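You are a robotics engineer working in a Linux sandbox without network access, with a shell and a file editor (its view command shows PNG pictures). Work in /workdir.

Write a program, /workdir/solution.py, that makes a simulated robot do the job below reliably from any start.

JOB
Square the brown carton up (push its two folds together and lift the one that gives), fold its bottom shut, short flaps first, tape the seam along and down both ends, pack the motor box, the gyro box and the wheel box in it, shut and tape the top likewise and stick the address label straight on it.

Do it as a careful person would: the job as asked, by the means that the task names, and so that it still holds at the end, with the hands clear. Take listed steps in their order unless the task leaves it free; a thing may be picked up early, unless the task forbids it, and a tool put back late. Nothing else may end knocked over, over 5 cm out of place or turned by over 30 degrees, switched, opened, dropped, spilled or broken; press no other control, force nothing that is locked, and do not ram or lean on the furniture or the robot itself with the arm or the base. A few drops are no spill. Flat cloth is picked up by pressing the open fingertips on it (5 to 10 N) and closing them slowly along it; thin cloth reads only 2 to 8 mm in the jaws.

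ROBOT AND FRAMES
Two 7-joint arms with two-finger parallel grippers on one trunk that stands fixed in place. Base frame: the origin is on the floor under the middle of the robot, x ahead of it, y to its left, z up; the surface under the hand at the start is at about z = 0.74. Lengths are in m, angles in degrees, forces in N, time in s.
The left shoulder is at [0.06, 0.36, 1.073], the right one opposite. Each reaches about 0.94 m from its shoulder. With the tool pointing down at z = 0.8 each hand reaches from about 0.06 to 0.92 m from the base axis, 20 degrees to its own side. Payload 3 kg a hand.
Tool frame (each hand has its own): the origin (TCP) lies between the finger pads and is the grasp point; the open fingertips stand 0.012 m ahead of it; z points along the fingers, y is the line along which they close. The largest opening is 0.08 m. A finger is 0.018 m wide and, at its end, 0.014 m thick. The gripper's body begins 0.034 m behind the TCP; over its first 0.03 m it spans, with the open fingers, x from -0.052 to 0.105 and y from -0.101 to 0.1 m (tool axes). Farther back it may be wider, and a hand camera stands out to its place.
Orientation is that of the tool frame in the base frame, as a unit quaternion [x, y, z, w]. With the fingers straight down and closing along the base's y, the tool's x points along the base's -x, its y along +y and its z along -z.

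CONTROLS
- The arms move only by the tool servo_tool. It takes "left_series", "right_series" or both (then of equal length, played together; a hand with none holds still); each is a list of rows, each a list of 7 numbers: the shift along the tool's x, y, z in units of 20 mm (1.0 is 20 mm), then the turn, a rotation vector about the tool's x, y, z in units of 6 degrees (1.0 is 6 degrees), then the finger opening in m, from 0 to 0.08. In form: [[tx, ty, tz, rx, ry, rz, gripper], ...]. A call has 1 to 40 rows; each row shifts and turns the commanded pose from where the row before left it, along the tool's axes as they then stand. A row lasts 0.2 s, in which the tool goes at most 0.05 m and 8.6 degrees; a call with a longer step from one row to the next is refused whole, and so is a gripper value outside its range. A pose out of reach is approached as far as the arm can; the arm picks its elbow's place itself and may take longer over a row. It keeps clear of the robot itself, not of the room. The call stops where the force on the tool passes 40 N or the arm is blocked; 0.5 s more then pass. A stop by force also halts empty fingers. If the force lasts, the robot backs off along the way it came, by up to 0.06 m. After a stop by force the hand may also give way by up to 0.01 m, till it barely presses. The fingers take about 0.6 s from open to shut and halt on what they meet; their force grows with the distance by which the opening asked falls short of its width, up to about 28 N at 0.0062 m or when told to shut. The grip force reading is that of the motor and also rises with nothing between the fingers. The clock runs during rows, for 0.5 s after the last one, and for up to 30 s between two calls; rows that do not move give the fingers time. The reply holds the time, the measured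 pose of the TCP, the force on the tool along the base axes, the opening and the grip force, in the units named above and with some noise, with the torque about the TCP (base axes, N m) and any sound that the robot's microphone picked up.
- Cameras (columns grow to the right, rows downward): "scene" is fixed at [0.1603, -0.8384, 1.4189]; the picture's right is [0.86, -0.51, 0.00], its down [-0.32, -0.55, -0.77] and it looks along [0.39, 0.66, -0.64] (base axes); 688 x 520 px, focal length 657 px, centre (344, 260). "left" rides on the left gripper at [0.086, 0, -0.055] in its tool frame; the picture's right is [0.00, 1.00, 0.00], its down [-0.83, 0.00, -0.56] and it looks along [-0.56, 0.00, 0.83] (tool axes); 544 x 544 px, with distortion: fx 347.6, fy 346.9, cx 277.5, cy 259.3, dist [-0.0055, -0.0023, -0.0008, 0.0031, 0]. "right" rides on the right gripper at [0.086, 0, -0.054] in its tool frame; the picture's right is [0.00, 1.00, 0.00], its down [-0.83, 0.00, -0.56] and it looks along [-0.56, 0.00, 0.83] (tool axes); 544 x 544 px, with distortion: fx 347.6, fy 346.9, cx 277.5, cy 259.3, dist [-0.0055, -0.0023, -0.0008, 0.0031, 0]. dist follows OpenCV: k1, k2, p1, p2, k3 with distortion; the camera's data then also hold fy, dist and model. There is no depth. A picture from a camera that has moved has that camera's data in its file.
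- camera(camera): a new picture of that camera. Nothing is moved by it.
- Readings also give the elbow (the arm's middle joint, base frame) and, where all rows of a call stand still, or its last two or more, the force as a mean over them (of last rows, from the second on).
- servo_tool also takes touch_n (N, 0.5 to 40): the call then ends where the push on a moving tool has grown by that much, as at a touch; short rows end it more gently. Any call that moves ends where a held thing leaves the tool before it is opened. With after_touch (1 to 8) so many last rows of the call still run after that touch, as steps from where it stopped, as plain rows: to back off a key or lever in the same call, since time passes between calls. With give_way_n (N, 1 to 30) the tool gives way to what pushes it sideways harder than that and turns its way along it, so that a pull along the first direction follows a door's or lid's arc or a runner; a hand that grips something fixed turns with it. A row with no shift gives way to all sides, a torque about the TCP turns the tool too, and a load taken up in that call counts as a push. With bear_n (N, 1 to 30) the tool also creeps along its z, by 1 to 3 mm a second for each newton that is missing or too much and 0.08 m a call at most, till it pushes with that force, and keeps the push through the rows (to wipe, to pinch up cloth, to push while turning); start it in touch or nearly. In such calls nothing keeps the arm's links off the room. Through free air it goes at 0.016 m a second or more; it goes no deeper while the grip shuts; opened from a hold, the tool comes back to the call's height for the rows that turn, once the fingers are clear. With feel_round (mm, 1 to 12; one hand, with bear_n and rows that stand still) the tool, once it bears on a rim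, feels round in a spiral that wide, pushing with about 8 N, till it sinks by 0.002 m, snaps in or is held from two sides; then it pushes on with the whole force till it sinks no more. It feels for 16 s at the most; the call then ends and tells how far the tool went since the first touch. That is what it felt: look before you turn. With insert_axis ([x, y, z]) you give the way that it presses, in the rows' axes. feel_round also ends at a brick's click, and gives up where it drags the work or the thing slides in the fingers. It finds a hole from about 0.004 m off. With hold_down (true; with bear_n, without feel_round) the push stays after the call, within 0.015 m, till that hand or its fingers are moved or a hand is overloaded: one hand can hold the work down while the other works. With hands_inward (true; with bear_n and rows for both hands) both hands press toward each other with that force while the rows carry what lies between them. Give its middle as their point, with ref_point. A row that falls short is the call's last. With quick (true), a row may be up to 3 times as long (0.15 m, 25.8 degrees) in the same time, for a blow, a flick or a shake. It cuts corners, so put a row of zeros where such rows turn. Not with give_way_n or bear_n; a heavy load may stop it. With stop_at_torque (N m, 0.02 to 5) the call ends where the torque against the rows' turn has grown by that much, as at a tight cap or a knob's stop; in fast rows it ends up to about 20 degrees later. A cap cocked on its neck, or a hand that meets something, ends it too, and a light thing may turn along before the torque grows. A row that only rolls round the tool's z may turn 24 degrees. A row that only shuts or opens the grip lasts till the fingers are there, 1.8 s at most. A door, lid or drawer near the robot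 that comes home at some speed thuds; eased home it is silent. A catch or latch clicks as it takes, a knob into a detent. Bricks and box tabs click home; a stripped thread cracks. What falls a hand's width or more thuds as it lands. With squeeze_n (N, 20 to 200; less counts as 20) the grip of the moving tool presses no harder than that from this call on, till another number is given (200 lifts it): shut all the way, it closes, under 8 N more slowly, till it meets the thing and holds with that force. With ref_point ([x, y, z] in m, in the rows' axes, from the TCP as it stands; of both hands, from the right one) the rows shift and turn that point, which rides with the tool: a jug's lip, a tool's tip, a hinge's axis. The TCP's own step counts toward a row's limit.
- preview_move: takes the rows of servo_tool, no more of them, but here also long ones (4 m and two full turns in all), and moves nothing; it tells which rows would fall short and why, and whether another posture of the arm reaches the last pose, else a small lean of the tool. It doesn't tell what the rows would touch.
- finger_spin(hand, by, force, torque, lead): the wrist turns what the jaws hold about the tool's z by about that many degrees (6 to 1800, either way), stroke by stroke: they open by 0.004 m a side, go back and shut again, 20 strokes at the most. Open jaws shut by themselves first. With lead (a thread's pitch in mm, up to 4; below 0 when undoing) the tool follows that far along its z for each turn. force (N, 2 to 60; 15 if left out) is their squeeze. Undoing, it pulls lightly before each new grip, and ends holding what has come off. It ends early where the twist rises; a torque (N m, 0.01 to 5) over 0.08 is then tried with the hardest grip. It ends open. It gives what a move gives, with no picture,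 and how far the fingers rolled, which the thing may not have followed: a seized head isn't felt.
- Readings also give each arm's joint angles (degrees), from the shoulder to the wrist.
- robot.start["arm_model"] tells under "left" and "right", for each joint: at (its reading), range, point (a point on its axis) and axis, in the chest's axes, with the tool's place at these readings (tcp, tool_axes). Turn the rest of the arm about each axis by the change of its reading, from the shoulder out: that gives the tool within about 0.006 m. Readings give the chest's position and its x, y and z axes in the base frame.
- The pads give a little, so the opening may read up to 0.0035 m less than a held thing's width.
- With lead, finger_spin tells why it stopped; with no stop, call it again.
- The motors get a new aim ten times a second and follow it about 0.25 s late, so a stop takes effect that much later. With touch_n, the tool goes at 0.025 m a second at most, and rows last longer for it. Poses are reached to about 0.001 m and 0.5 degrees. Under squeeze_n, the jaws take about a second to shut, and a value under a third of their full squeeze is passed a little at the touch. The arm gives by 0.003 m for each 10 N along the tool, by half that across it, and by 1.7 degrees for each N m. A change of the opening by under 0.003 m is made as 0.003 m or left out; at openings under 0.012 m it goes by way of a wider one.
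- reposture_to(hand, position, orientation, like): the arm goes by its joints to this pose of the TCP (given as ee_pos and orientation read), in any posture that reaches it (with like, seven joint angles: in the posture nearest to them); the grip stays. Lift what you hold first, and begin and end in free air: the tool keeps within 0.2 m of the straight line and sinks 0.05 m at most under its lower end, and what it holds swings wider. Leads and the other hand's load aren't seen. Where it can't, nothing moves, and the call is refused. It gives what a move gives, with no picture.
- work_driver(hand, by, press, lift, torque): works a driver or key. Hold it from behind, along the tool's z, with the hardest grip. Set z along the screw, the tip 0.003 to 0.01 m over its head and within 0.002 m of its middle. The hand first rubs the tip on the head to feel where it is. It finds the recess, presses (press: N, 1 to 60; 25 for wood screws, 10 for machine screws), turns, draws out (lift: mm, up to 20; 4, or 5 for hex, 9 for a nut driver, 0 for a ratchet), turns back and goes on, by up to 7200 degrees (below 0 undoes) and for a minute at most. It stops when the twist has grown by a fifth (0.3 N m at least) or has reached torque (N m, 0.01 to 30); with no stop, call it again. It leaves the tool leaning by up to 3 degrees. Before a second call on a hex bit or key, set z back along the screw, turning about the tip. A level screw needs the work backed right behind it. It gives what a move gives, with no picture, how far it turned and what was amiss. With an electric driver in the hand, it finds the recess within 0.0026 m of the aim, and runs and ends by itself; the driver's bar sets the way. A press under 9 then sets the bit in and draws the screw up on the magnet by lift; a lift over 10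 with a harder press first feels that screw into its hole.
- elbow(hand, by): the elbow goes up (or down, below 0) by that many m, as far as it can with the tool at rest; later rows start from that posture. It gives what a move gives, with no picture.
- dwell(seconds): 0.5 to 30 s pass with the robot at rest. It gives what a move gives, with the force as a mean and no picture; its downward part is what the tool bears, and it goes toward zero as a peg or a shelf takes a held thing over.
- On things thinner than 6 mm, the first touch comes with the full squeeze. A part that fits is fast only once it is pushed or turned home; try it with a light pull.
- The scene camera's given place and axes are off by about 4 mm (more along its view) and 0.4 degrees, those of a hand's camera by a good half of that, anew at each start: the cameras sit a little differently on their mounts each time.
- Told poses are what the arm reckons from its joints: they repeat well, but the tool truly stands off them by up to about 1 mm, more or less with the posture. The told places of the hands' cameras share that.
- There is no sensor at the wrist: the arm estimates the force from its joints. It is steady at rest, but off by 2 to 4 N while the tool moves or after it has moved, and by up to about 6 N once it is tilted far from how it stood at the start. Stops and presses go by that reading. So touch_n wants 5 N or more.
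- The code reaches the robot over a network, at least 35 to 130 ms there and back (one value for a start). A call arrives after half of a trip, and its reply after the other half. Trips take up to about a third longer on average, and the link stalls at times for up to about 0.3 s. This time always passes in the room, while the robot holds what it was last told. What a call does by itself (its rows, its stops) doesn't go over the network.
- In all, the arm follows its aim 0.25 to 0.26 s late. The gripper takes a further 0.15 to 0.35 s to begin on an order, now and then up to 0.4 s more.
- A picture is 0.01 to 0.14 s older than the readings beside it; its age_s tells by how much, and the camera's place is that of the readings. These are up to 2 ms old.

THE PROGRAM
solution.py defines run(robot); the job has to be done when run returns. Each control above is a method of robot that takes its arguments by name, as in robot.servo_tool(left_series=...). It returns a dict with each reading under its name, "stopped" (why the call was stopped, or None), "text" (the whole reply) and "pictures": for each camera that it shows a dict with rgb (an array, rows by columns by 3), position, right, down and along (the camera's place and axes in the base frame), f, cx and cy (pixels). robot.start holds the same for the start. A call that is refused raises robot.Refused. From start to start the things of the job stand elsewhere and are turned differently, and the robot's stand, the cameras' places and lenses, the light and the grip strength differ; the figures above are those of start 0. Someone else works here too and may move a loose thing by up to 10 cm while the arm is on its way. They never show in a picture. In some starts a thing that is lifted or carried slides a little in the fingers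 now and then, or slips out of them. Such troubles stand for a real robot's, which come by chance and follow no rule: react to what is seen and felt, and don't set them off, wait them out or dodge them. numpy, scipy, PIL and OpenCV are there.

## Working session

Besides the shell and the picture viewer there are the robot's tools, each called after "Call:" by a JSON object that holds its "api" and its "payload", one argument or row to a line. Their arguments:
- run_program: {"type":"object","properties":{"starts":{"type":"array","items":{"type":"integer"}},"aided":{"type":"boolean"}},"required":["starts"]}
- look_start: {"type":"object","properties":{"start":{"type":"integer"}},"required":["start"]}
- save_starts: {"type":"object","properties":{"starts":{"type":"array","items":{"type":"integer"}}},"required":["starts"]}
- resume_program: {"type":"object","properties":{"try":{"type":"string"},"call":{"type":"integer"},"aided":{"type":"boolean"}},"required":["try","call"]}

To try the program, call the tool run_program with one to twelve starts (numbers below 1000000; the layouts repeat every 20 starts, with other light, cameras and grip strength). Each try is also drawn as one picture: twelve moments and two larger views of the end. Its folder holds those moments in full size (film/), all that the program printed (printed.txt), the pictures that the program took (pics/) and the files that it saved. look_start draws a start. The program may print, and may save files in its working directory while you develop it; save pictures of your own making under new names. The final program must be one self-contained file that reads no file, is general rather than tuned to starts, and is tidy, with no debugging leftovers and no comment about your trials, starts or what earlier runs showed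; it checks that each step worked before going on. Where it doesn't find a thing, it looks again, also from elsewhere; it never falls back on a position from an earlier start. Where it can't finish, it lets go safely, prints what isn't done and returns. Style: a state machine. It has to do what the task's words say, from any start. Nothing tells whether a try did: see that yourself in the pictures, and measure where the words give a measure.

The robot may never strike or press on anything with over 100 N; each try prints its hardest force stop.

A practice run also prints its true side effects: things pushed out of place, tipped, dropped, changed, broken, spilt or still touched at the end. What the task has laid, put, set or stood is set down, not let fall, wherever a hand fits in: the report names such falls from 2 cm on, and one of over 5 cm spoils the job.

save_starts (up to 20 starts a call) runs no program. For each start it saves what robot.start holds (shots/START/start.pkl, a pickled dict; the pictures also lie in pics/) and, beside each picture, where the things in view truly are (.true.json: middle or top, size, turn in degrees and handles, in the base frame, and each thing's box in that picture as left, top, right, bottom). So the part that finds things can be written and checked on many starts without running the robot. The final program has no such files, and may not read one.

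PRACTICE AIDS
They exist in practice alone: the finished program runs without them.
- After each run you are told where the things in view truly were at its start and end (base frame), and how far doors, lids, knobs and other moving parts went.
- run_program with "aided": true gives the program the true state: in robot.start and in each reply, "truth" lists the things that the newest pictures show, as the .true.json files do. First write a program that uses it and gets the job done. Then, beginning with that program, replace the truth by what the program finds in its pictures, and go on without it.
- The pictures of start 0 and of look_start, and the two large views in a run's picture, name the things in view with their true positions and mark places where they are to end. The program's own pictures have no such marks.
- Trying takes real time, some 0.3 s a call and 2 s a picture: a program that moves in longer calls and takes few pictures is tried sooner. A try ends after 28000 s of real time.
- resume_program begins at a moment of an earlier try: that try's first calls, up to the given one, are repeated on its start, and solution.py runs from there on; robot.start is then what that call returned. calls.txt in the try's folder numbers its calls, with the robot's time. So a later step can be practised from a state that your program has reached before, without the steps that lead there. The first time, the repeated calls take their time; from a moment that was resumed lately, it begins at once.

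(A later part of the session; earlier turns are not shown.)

```bash
cd /workdir; cp dev/extra_std.py dev/extra.py; cat dev/build.sh; cat dev/extra.py; cat src/a_base.py src/b_arms.py src/c_moves.py
```

```text
#!/bin/bash
cd /workdir; echo "$@" > dev/stop
cat src/a_base.py src/b_arms.py src/c_moves.py src/d_eyes.py src/e_room.py src/f_job.py dev/harness.py dev/ctruth.py dev/truth.py dev/extra.py > solution.py; python3 -m py_compile solution.py
OMP_NUM_THREADS=1 python3 -c "import runpy,os; os.chdir('/tmp'); runpy.run_path('/workdir/solution.py')" || echo BUILD BROKEN
_take=Job.tape
def tape(self):
    print('      r [grip force]',self.arms.reading['right_finger_force']); return _take(self)
Job.tape=tape
"""Square, shut, tape, pack, close and label a carton with two arms."""

import math
import re
from collections import Counter
from contextlib import contextmanager, suppress
from functools import partial
from typing import NamedTuple

import cv2
import numpy as np
from scipy.optimize import least_squares, minimize
from scipy.spatial.transform import Rotation

# ---------------------------------------------------------------- geometry

X, Y, Z = np.eye(3)
ORIGIN = np.zeros(3)


def vec(*values):
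    return np.array(values, float)


def unit(v):
    return v / np.linalg.norm(v)


def sin(degrees):
    return math.sin(math.radians(degrees))


def cos(degrees):
    return math.cos(math.radians(degrees))


def wrap(degrees, period=360):
    """The equal angle nearest to zero."""
    return (degrees + period / 2) % period - period / 2


def heading(v):
    return math.degrees(math.atan2(v[1], v[0]))


def ramp(value, low, high):
    """0 at low, 1 at high."""
    return np.clip((value - low) / (high - low), 0, 1)


def span(start, stop, step):
    """Values after start, up to stop, at most step apart."""
    count = max(1, math.ceil(abs(stop - start) / step - 1e-9))
    return np.linspace(start, stop, count + 1)[1:]


def turned(axis, degrees):
    return cv2.Rodrigues(axis * math.radians(degrees))[0]


def axes(z, x):
    """The orientation with that z axis and its x axis nearest to x."""
    z = unit(z)
    x = unit(x - z * (x @ z))
    return np.column_stack([x, np.cross(z, x), z])


class Pose(NamedTuple):
    p: np.ndarray
    R: np.ndarray

    def __call__(self, points):
        return self.p + np.asarray(points) @ self.R.T

    def __matmul__(self, other):
        return Pose(self(other.p), self.R @ other.R)

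    def inverse(self):
        return Pose(-self.p @ self.R, self.R.T)

    def shifted(self, shift):
        return Pose(self.p + shift, self.R)

    def blend(self, other, share):
        turn = Rotation.from_matrix(self.R.T @ other.R).as_rotvec()
        return Pose(self.p + share * (other.p - self.p), self.R @ cv2.Rodrigues(share * turn)[0])

    def angle_to(self, other):
        return math.degrees(math.acos(np.clip((np.trace(self.R.T @ other.R) - 1) / 2, -1, 1)))

    @property
    def yaw(self):
        return heading(self.R[:, 0])


def place(x, y, z, yaw=0.0):
    return Pose(vec(x, y, z), turned(Z, yaw))


def twist(axis, degrees):
    return Pose(ORIGIN, turned(axis, degrees))


def apart(a, b):
    return np.linalg.norm((a.p - b.p)[:2])


def corners(low, high):
    return np.stack(np.meshgrid(*zip(low, high)), -1).reshape(-1, 3)


def circle(radius, count=48):
    return np.array([vec(radius * cos(angle), radius * sin(angle), 0) for angle in np.arange(count) * 360 / count])


def put(own, point, R):
    """The pose with orientation R whose own point lies at point."""
    return Pose(point - R @ own, R)


# ---------------------------------------------------------------- the things

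TABLE = 0.74

# The carton's frame lies in the middle of its walls, x along the seam, z toward the end in work.
LENGTH, WIDTH = 0.095, 0.0675  # half of the inside
BOARD = 0.0035
FLAP = 0.067
SHORT_HINGE, LONG_HINGE, LID = 0.0415, 0.0455, 0.0465
ON_SIDE, ON_FLAPS, ON_BOTTOM = TABLE + 0.071, TABLE + 0.113, TABLE + LID  # heights of that middle
FLAT_LENGTH, FLAT_WIDTH = LENGTH + WIDTH, 0.1115

BOXES = {"motor box": vec(0.068, 0.048, 0.036), "gyro box": vec(0.060, 0.042, 0.026),
         "wheel box": vec(0.086, 0.045, 0.030)}
FLOOR, STACK = 2 * BOARD - LID, 0.07  # in the carton's frame, and how high boxes may be stacked on it

# The gun's frame lies in its handle, x toward the roller, y toward the roll.
GUN_HEIGHT = TABLE + 0.029
HANDLE, HANDLE_END = corners((-0.1, -0.011, -0.012), (0.03, 0.011, 0.012)), -0.078 * X
ROLLER, ROLLER_RADIUS = vec(0.194, -0.033, 0), 0.012
NOSE = vec(0.2025, -0.0415, -0.028)
CREEP = 0.00033  # of the hanging gun out of the jaws, for each degree that it is levered in them
ROLL, ROLL_RADIUS = vec(0.0875, 0.0265, 0), 0.055
ROLL_RIMS = np.vstack([ROLL + circle(ROLL_RADIUS, 24) + side * 0.025 * Z for side in (-1, 1)])
# How the gun may come to rest, in a frame on the table under its roll, with x toward its nose.
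GUN_RESTS = {name: put(ROLL, height * Z, turned(Y, pitch) @ turned(X, roll)) for name, height, pitch, roll in (
    ("upright", 0.029, 0, 0), ("on its back", 0.029, -4, 180),
    ("on its rim", 0.055, -22, -90), ("on its nose", 0.055, 50, -90), ("on its edge", 0.059, -6, 90))}
LYING = "upright", "on its back"
TAIL = 0.052  # of tape down each end

LEAFLET_LEAN, LEAFLET_TOP = 29.5, TABLE + 0.265


class Trouble(Exception):
    """A step did not go as it should."""


class OutOfReach(Trouble):
    """A hand fell short of a pose."""

    def __str__(self):
        return f"the {self.args[0]} hand fell short"


class Lost(Trouble):
    """A thing has slipped out of the hands."""


class Unseen(Trouble):
    """A thing was not found in the pictures."""

    def __str__(self):
        return f"the {self.args[0]} was not found"


def expect(condition, trouble, kind=Trouble):
    if not condition:
        raise kind(trouble)


# ---------------------------------------------------------------- the arms

HANDS = LEFT, RIGHT = "left", "right"
SIDE = {LEFT: 1, RIGHT: -1}
SHOULDER = {hand: vec(0.06, 0.36 * SIDE[hand], 1.073) for hand in HANDS}
DOWN = axes(-Z, -X)
WRIST_MIDDLE = -45
CLEAR_HEIGHT = 1.04
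PARK = {LEFT: Pose(vec(0.44, 0.24, 1.08), DOWN), RIGHT: Pose(vec(0.44, -0.52, 1.08), DOWN)}
PARK_JOINTS = {LEFT: [18, -25, 0, 145, 0, 60, 18], RIGHT: [-23, -23, 0, 143, 0, 60, -23]}
ELBOW_OUT = [-45, 55, 75, 96, -40, 80, -78]  # of the right arm, so that the left hand can work beside its forearm
WRIST_ACROSS = [45, 0, 0, 140, 115, 30, -135]  # of the left arm, so that its hand can point to the right


def hand_parts(opening):
    """Boxes that outline a hand: fingers, palm, motor, camera and wrist."""
    return [((-0.009, opening / 2, -0.034), (0.009, opening / 2 + 0.015, 0.012)),
            ((-0.009, -opening / 2 - 0.015, -0.034), (0.009, -opening / 2, 0.012)),
            ((-0.019, -0.102, -0.15), (0.019, 0.102, -0.036)),
            ((-0.052, -0.016, -0.078), (-0.026, 0.016, -0.034)),
            ((0.067, -0.013, -0.075), (0.105, 0.013, -0.036)),
            ((-0.042, -0.042, -0.26), (0.042, 0.042, -0.1))]


def lean_and_spin(R):
    """Splits an orientation into a lean from the vertical and a spin from DOWN."""
    axis = np.cross(-Z, R[:, 2])
    size = np.linalg.norm(axis)
    lean = axis / size * math.atan2(size, -R[2, 2]) if size > 1e-9 else ORIGIN
    return lean, heading(-cv2.Rodrigues(-lean)[0] @ R[:, 0])


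def wrist_angle(hand, pose, near=WRIST_MIDDLE):
    """About what the last joint reads at that pose, and the spin that goes with it."""
    bearing = heading(pose.p - SHOULDER[hand])
    angle = near + wrap(SIDE[hand] * (lean_and_spin(pose.R)[1] - bearing) - near)
    return angle, bearing + SIDE[hand] * angle


def within_reach(hand, pose):
    """That pose, drawn in or out if the arm would be stretched or folded up."""
    arm = pose(-0.23 * Z) - SHOULDER[hand]
    out, limits = math.hypot(*arm[:2]), np.sqrt(np.maximum(vec(0.3, 0.76) ** 2 - arm[2] ** 2, 0))
    return pose.shifted((np.clip(out, *limits) - out) * unit(arm * (X + Y)))


class Arms:
    """Moves the hands through poses given in the base frame."""

    def __init__(self, robot):
        self.robot = robot
        self.reading = robot.start
        self.aim = {hand: self.pose(hand) for hand in HANDS}
        self.opening = {hand: float(np.clip(self.gap(hand), 0, 0.08)) for hand in HANDS}
        self.heard = ""
        self.trail = []

    def pose(self, hand):
        turn = Rotation.from_quat(self.reading[hand + "_orientation"])
        return Pose(vec(*self.reading[hand + "_ee_pos"]), turn.as_matrix())

    def gap(self, hand):
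        return self.reading[hand + "_finger_gap"]

    def holds(self, hand):
        """Whether the shut fingers are kept apart by something thick."""
        return self.opening[hand] == 0 and self.gap(hand) > 0.012

    def squeeze(self):
        """By how much a thing between the hands keeps them farther apart than they were told to be."""
        return np.linalg.norm(self.pose(LEFT).p - self.pose(RIGHT).p) - np.linalg.norm(self.aim[LEFT].p - self.aim[RIGHT].p)

    def order(self, control, **arguments):
        try:
            self.reading = getattr(self.robot, control)(**arguments)
        except self.robot.Refused as refusal:
            raise Trouble(f"the robot refused: {refusal}") from None
        self.heard += " ".join(str(value) for key, value in self.reading.items() if "heard" in key)

    def dwell(self, seconds):
        self.order("dwell", seconds=seconds)

    def settle(self, hands=HANDS):
        """Takes the measured poses for the commanded ones."""
        for hand in hands:
            self.aim[hand] = self.pose(hand)

    def rows(self, hand, poses):
        rows, last = [], self.aim[hand]
        for pose in poses:
            step = last.inverse() @ pose
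            turn = Rotation.from_matrix(step.R).as_rotvec(degrees=True)
            rows.append([*map(float, step.p / 0.02), *map(float, turn / 6), self.opening[hand]])
            last = pose
        return rows

    def play(self, paths, **options):
        """One row for each pose. Tells whether a touch that was asked for ended it."""
        count = len(next(iter(paths.values())))
        for first in range(0, count, 40):
            part = {hand: path[first:first + 40] for hand, path in paths.items()}
            holding = [hand for hand in part if self.holds(hand)]
            self.order("servo_tool", **{hand + "_series": self.rows(hand, path) for hand, path in part.items()}, **options)
            stopped = self.reading["stopped"] or ""
            row = re.search(r"row (\d+)", stopped)
            gone = int(row[1]) - 1 if row else 40
            self.trail.append(({hand: [self.aim[hand], *path[:gone]] for hand, path in part.items()}, dict(self.opening)))
            self.aim.update({hand: path[-1] for hand, path in part.items()})
            touched = "touch_n" in options and "force on the tool" in stopped
            short = [hand for hand in part if hand + " hand out of reach" in self.reading["text"]]
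            if stopped or short:
                self.settle(HANDS if stopped and "changed by" not in stopped else part)
            if "left the tool" in stopped:
                self.dwell(1.5)
            expect(all(map(self.holds, holding)), "a thing has slipped out of the fingers", Lost)
            if touched:
                return True
            expect(not stopped, "a move was " + stopped.split(";")[0].split(" (the")[0])
            if short:
                raise OutOfReach(short[0])
        return False

    def move(self, ways, opening=None, step=0.04, turn=8, **options):
        """Straight lines from pose to pose; with two hands, their poses are reached together."""
        if opening is not None:
            self.opening.update({hand: float(opening) for hand in ways})
        paths = {hand: [] for hand in ways}
        now = {hand: self.aim[hand] for hand in ways}
        for goals in zip(*ways.values()):
            goals = dict(zip(ways, goals))
            size = max(max(np.linalg.norm(goal.p - now[hand].p) / step, goal.angle_to(now[hand]) / turn)
                       for hand, goal in goals.items())
            for hand, goal in goals.items():
                paths[hand] += [now[hand].blend(goal, share) for share in span(0, 1, 1 / max(size, 1))]
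            now = goals
        return self.play(paths, **options)

    def persist(self, ways, tries=3, **options):
        """Like move, but after a jolt has stopped the hands they go on from where they are."""
        try:
            self.move(ways, **options)
        except Trouble as trouble:
            if isinstance(trouble, Lost) or tries == 1:
                raise
            behind = np.sum([[np.linalg.norm(pose.p - self.aim[hand].p) for pose in way] for hand, way in ways.items()], 0)
            self.persist({hand: way[behind.argmin():] for hand, way in ways.items()}, tries - 1, step=0.004)

    def shift(self, hands, by, **options):
        return self.move({hand: [self.aim[hand].shifted(by)] for hand in hands}, **options)

    def grip(self, hand, opening, **options):
        self.opening[hand] = float(opening)
        self.order("servo_tool", **{hand + "_series": self.rows(hand, [self.aim[hand]])}, **options)
        self.trail.append(({hand: [self.aim[hand]]}, dict(self.opening)))

    def set_down(self, hands):
        """Lowers what those hands hold till it touches, and lets it go."""
        for hand in filter(self.holds, hands):
            self.shift([hand], (TABLE + 0.014 - self.aim[hand].p[2]) * Z, touch_n=6)
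            self.grip(hand, min(self.gap(hand) + 0.02, 0.08))

    @contextmanager
    def undone_on_trouble(self):
        """If something goes wrong within, the hands go back the way they came, and so put back what they hold."""
        self.trail = []
        try:
            yield
        except Lost:
            raise
        except Trouble:
            for ways, openings in self.trail[::-1]:
                for hand in ways:
                    if self.opening[hand] != openings[hand]:
                        self.grip(hand, openings[hand])
                with suppress(OutOfReach):
                    self.move({hand: way[::-1] for hand, way in ways.items()}, step=0.02, turn=8.5)
            raise

    def flight(self, hand, goal, height):
        """Up, over and down, turning the way that the wrist allows."""
        start = self.aim[hand]
        spins = (wrist_angle(hand, start, self.reading[hand + "_joint angles"][6])[1],
                 wrist_angle(hand, goal)[1])
        leans = lean_and_spin(start.R)[0], lean_and_spin(goal.R)[0]
        ends = [pose.shifted(Z * max(0, height - pose.p[2])) for pose in (start, goal)]
        size = max(np.linalg.norm(ends[1].p - ends[0].p) / 0.045,
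                   math.hypot(spins[1] - spins[0], math.degrees(np.linalg.norm(leans[1] - leans[0]))) / 7.5)
        over = [Pose(ends[0].p + share * (ends[1].p - ends[0].p),
                     cv2.Rodrigues(leans[0] + share * (leans[1] - leans[0]))[0]
                     @ turned(Z, spins[0] + share * (spins[1] - spins[0])) @ DOWN)
                for share in span(0, 1, 1 / max(size, 1))]
        return [ends[0]], over, [goal]

    def fly(self, goals, opening, height):
        ways = {hand: [] for hand in goals}
        for legs in zip(*(self.flight(hand, goal, height) for hand, goal in goals.items())):
            count = max(map(len, legs))
            for hand, leg in zip(goals, legs):
                ways[hand] += leg + leg[-1:] * (count - len(leg))
        pace = 0.55 if any(map(self.holds, goals)) else 1
        self.move(ways, opening=opening, step=0.048 * pace, turn=8.4 * pace)

    def travel(self, goals, opening=None, height=CLEAR_HEIGHT):
        """Takes hands through free air, above that height; an arm that falls short draws back and starts anew."""
        try:
            self.fly(goals, opening, height)
        except OutOfReach as short:
            hand, = short.args
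            if "other arm" in self.reading["text"]:
                self.shift([hand], 0.1 * SIDE[hand] * Y)
            else:
                self.reposture(hand, PARK[hand], PARK_JOINTS[hand])
            self.fly(goals, opening, height)

    def reposture(self, hand, pose, joints):
        """Takes a hand to that pose, with the arm's joints about at those angles."""
        self.order("reposture_to", hand=hand, position=pose.p.tolist(), like=joints,
                   orientation=Rotation.from_matrix(pose.R).as_quat().tolist())
        if self.reading["stopped"]:
            self.settle()
            raise Trouble(f"the {hand} arm was stopped while it changed its posture")
        self.aim[hand] = pose

    def park(self, hands=HANDS):
        """Takes the hands out of the way, and elbows that have wandered back to their usual places."""
        self.travel({hand: PARK[hand] for hand in hands})
        for hand in hands:
            if np.abs(vec(*self.reading[hand + "_joint angles"]) - PARK_JOINTS[hand]).max() > 15:
                self.reposture(hand, PARK[hand], PARK_JOINTS[hand])

# ---------------------------------------------------------------- where the hands go
# Each function gives hand poses in the frame of the thing that is worked on.

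NEAR_EDGE, FAR_EDGE = vec(0.009, 0, 0.012), vec(-0.009, 0, 0.012)  # of the fingertips, as from the camera
FINGER_WIDTH = 0.018
GUN_GRIP = Pose(0.017 * X, np.diag([-1.0, 1, -1]))
CLAMP_OPENING, HOLD_OPENING, GUN_OPENING, SHORT_OPENING = 0.03, 0.042, 0.05, 0.055
GRASP_SLACK = 0.02  # by which the jaws are wider than a box
LIGHT_SQUEEZE, BOX_SQUEEZE, FULL_SQUEEZE = 20, 24, 200
OVERBEND = 131  # the end walls' angle from which they spring back to square
FAR_LEAN = 5  # of the gun at the carton's far end


def leaning(push, degrees, camera):
    """Fingers down and tipped toward push; camera tells the side on which the camera rides."""
    return axes(push * sin(degrees) - Z * cos(degrees), camera)


def at(frame, beats):
    """Turns a list of {hand: pose in that frame} into {hand: list of poses in the base frame}."""
    return {hand: [frame @ beat[hand] for beat in beats] for hand in beats[0]}


def at_left_fold(x, z):
    return put(FAR_EDGE, vec(x, 0, z), leaning(X, 5, -X))


def at_right_fold(x, z):
    return put(NEAR_EDGE, vec(x, 0, z), leaning(-X, 20, -X))


def backstop(rise=0.0, back=0.0):
    """The left fingertips behind the flat carton's left fold."""
    return at_left_fold(-FLAT_LENGTH - 0.0075 - back, rise)


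def at_both_folds():
    return {LEFT: backstop(0.007), RIGHT: at_right_fold(FLAT_LENGTH + 0.01, 0.0082)}


def backing_off(rise):
    """The left hand's way from behind the fold, round the wall that leans on it."""
    return [{LEFT: backstop(rise + up, back)} for up, back in ((0, 0.02), (0.08, 0.03), (0.125, 0.03))]


def opening_arc(angle):
    """Where the right fold is led while the walls stand at that angle, and how the backstop rises.

    Past the ride angle the left wall leans on the left hand's body, and the carton slides away from it.
    """
    ride, arm = 49.7, 0.0625
    leaned = max(angle, ride)
    x = 0.138 + 2 * WIDTH * (cos(angle) - 1) + np.interp(angle, (6, 22), (0, 0.008)) + arm * (cos(ride) - cos(leaned))
    z = 0.0082 + 2 * WIDTH * (sin(angle) - 0.035) - np.interp(angle, (50, 60), (0, 0.002))
    return x, z, arm * (sin(leaned) - sin(ride))


def on_top_wall(angle, rise=0.0):
    """Both hands on the tube's upper wall while the end walls stand at that angle, as from the lower wall."""
    x, z = 2 * WIDTH * cos(angle), 2 * WIDTH * sin(angle) + 0.004 + rise
    return {LEFT: at_left_fold(x - 0.072, z), RIGHT: at_right_fold(x + 0.072, z)}


def tube_hold(gap, rise=0.0):
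    """Both hands from above on the end walls of the squared tube, which lies with its top flaps toward y.

    They are rolled, so that the two fingertips of each bear at different heights and keep the walls upright.
    """
    reach = LENGTH + BOARD + gap
    return {LEFT: put(FAR_EDGE, vec(-reach, 0, 0.044 + rise), turned(X, 20) @ leaning(X, 22, -X)),
            RIGHT: put(NEAR_EDGE, vec(reach, 0, 0.044 + rise), turned(X, -20) @ leaning(-X, 22, -X))}


def tube_clamp(gap):
    """Both hands from the sides on the tube's end walls, rolled so that they can tip it a quarter turn."""
    down = Y * sin(55) - Z * cos(55)
    return {hand: put(NEAR_EDGE, vec(0, -0.018, 0.038) - inward * (LENGTH + BOARD + gap),
                      axes(inward * cos(18) + down * sin(18), inward))
            for hand, inward in ((LEFT, X), (RIGHT, -X))}


def flap_pinch(rise=0.0):
    """The right hand astride the upright right long flap."""
    return Pose(vec(0, -WIDTH - BOARD / 2, LONG_HINGE + FLAP - 0.016 + rise), DOWN)


def on_short_flaps(inside, height):
    """Each hand astride an end wall, its inner fingertip that far inside and above the hinge."""
    beat = {}
    for hand, inward in ((LEFT, X), (RIGHT, -X)):
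        R = leaning(inward, 18, SIDE[hand] * Y) @ turned(Y, -18)
        finger = vec(0, math.copysign(SHORT_OPENING / 2, R[:, 1] @ inward), 0.012)
        beat[hand] = put(finger, inward * (inside - LENGTH) + Z * (SHORT_HINGE + height), R)
    return beat


def on_long_flaps(angle, rise=0.0, out=0.0):
    """The fingertips on the outside of the long flaps, folded in by that angle."""
    beat = {}
    for hand in HANDS:
        inward = -SIDE[hand] * Y
        R = leaning(inward, 22, -inward)
        along, face = inward * sin(angle) + Z * cos(angle), Z * sin(angle) - inward * cos(angle)
        reach = FLAP * along + 0.019 * R[:, 2] if angle < -22 else 0.048 * along
        point = -inward * (WIDTH + out) + Z * (LONG_HINGE + rise) + reach + BOARD * face - SIDE[hand] * 0.02 * X
        beat[hand] = put(FAR_EDGE, point, R)
    return beat


def in_long_flaps(angle, rise=0.0):
    """The fingertips on the inside of the long flaps, folded in by that angle."""
    beat = {}
    for hand in HANDS:
        inward = -SIDE[hand] * Y
        point = (-inward * WIDTH + Z * (LONG_HINGE + rise) - SIDE[hand] * 0.02 * X
                 + 0.05 * (inward * sin(angle) + Z * cos(angle)))
        beat[hand] = put(NEAR_EDGE, point, leaning(inward, 20, -inward))
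    return beat


def on_both_short_flaps(rise):
    """The left fingertips on both short flaps, out of the right long flap's sweep."""
    return put(NEAR_EDGE, vec(0, 0.04, SHORT_HINGE + rise), leaning(-Y, 12, Y))


def box_grip(size, rise=0.0):
    """A hand on the box's upper rim, a little toward the end at which its camera rides."""
    return Pose(vec(-0.014, 0, size[2] / 2 + 0.003 + rise), DOWN)


def touches_on(size):
    """The ways to set both fingertips on a top of that size and height, as far apart as it allows: each with its opening."""
    top = (TABLE + size[2]) * Z
    for spin in range(0, 360, 30):
        room = min((size[0] - 0.018) / max(abs(sin(spin)), 0.1), (size[1] - 0.018) / max(abs(cos(spin)), 0.1))
        for touch in (put(0.012 * Z, top, DOWN), put(NEAR_EDGE, top, leaning(X, 18, -X))):
            yield twist(Z, spin) @ touch, room - 0.014


def in_carton(end, height):
    """A hand between the short flaps, toward that end (1 is far, -1 near), its camera toward the other."""
    return Pose(vec(0.029 * end, 0, height), axes(-Z, -end * X))


def across_seam(rise):
    """The left fingertips on both long flaps, near the robot's end, the wrist away from the right arm."""
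    push = vec(cos(50), -sin(50), 0)
    return put(NEAR_EDGE, vec(-0.06, 0, LID + rise), leaning(push, 30, -push))


def across_far_end(rise):
    """The right fingertips on both long flaps alike, so that they don't turn the carton."""
    return put(NEAR_EDGE, vec(0.07, 0, LID + rise), leaning(-X, 30, -X))


def beside_seam(rise):
    """The left fingertips on the left edge of the lid, out of the gun's way."""
    return put(NEAR_EDGE, vec(-0.01, 0.058, LID + rise), leaning(-Y, 30, Y))


def gun_raised(gun, grip):
    """The hand's way while it raises the lying gun about its nose; held level, the gun would tip in the fingers."""
    way = [gun @ put(NOSE, NOSE, turned(vec(cos(30), sin(30), 0), angle)) @ grip for angle in range(0, 56, 5)]
    return way[:4] + [within_reach(RIGHT, pose) for pose in way[4:] + [way[-1].shifted(vec(-0.06, 0, 0.08))]]


def at_handle_end(rest):
    """The hand on the lying gun, such that the gun's plate faces the camera once it hangs there."""
    camera = -X if rest == "upright" else X
    return Pose(GUN_RESTS[rest](HANDLE_END) + 0.003 * Z, leaning(camera, 12, camera))


def over_handle_end(ahead, rise, lean):
    return Pose(HANDLE_END + vec(ahead, 0, rise), leaning(-X, lean, -X))


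def laying_down():
    """The hand's shifts while the gun, hanging by its handle's end, swings about its nose from the touch on."""
    length = NOSE[0] - HANDLE_END[0]
    return [length * vec(sin(10) - sin(angle), 0, cos(angle) - cos(10)) for angle in span(10, 45, 5)]


def gun_at(x, z, lean, skew=0.0):
    """The gun with its roller there, running toward the robot, its handle leaning back by that angle.

    The farther it leans, the more of the skew turns it to the left, about the roller's right end.
    """
    nose, roll = -Z * cos(lean) - X * sin(lean), X * cos(lean) - Z * sin(lean)
    R = turned(Z, skew * ramp(lean, -10, -45)) @ np.column_stack([nose, roll, np.cross(nose, roll)])
    return put(ROLLER + 0.025 * Z, vec(x, -0.025, z), R)


def close_stations(*stations):
    """Stations of (x, z, lean, lever) on the way through those, close enough to keep the roller on its line."""
    found = []
    for start, stop in zip(stations, stations[1:]):
        size = max(math.hypot(*(stop - start)[:2]) / 0.007, abs(stop[2] - start[2]) / 3, abs(stop[3] - start[3]) / 2, 1)
        found += [start + share * (stop - start) for share in span(0, 1, 1 / size)]
    return found


def side_clamp(lean, gap):
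    """Both hands on the long walls of the carton standing upright, leaning from above by that angle.

    With a lean below 0 they lean from below, and the fingertips' other edge bears.
    """
    beat = {}
    for hand in HANDS:
        inward = -SIDE[hand] * Y
        R = axes(inward * cos(lean) - Z * sin(lean), Z)
        edge, height = (NEAR_EDGE, 0.022) if lean >= 0 else (FAR_EDGE, 0.004)
        beat[hand] = put(edge, height * Z - inward * (WIDTH + BOARD + gap), R)
    return beat


CAMERA = Pose(vec(0.086, 0, -0.055), Rotation.from_matrix(
    np.column_stack([Y, vec(-0.828, 0, -0.561), vec(-0.561, 0, 0.828)])).as_matrix())


def viewpoint(target, bearing, elevation, distance):
    """The hand whose camera sees the target from that bearing, clear of its own fingers."""
    back = vec(cos(bearing), sin(bearing), 0)
    eye = target + distance * (back * cos(elevation) + Z * sin(elevation))
    along = -back * cos(elevation - 8) - Z * sin(elevation - 8)
    return Pose(eye, axes(along, np.cross(back, Z))) @ CAMERA.inverse()


def on_label(x, z, pitch):
    """The left hand holding the label by the end from which the frame's x runs."""
    return Pose(vec(x, 0, z), axes(X * cos(pitch) - Z * sin(pitch), Y))


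def label_press(x, z, lean=0):
    """The right fingertips side by side on the label, leaning away from the left hand."""
    return put(NEAR_EDGE if lean else 0.012 * Z, vec(x, 0, z), leaning(-X, lean, X))


def above(point, attempt=0):
    """A viewpoint over that point of the table; each further attempt looks from elsewhere."""
    bearing, elevation = ((180, 76), (150, 68), (210, 68))[attempt % 3]
    return viewpoint(vec(np.clip(point[0], 0.42, 0.7), point[1], TABLE), bearing, elevation, 0.42)


def around(pose, attempt=0):
    """Viewpoints for both hands, across opposite corners of the carton."""
    bearing = 65 + wrap(pose.yaw - 15, 90) + (0, -18, 18)[attempt % 3]
    return {hand: viewpoint(pose.p, bearing - 180 * (hand == RIGHT), 48, 0.33 + 0.03 * (attempt > 0)) for hand in HANDS}


def from_the_right(pose):
    """A viewpoint for the right hand while the left one is at the carton."""
    return viewpoint(pose.p, pose.yaw - 80, 50, 0.33)


def facing_ends(pose, attempt=0):
    """Viewpoints from which the left hand sees the carton's lid and far end, the right hand its lid and near end."""
    bearing = pose.yaw + (36, 28, 44)[attempt % 3]
    return {hand: viewpoint(pose.p, bearing - 180 * (hand == RIGHT), 42, 0.37) for hand in HANDS}
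```

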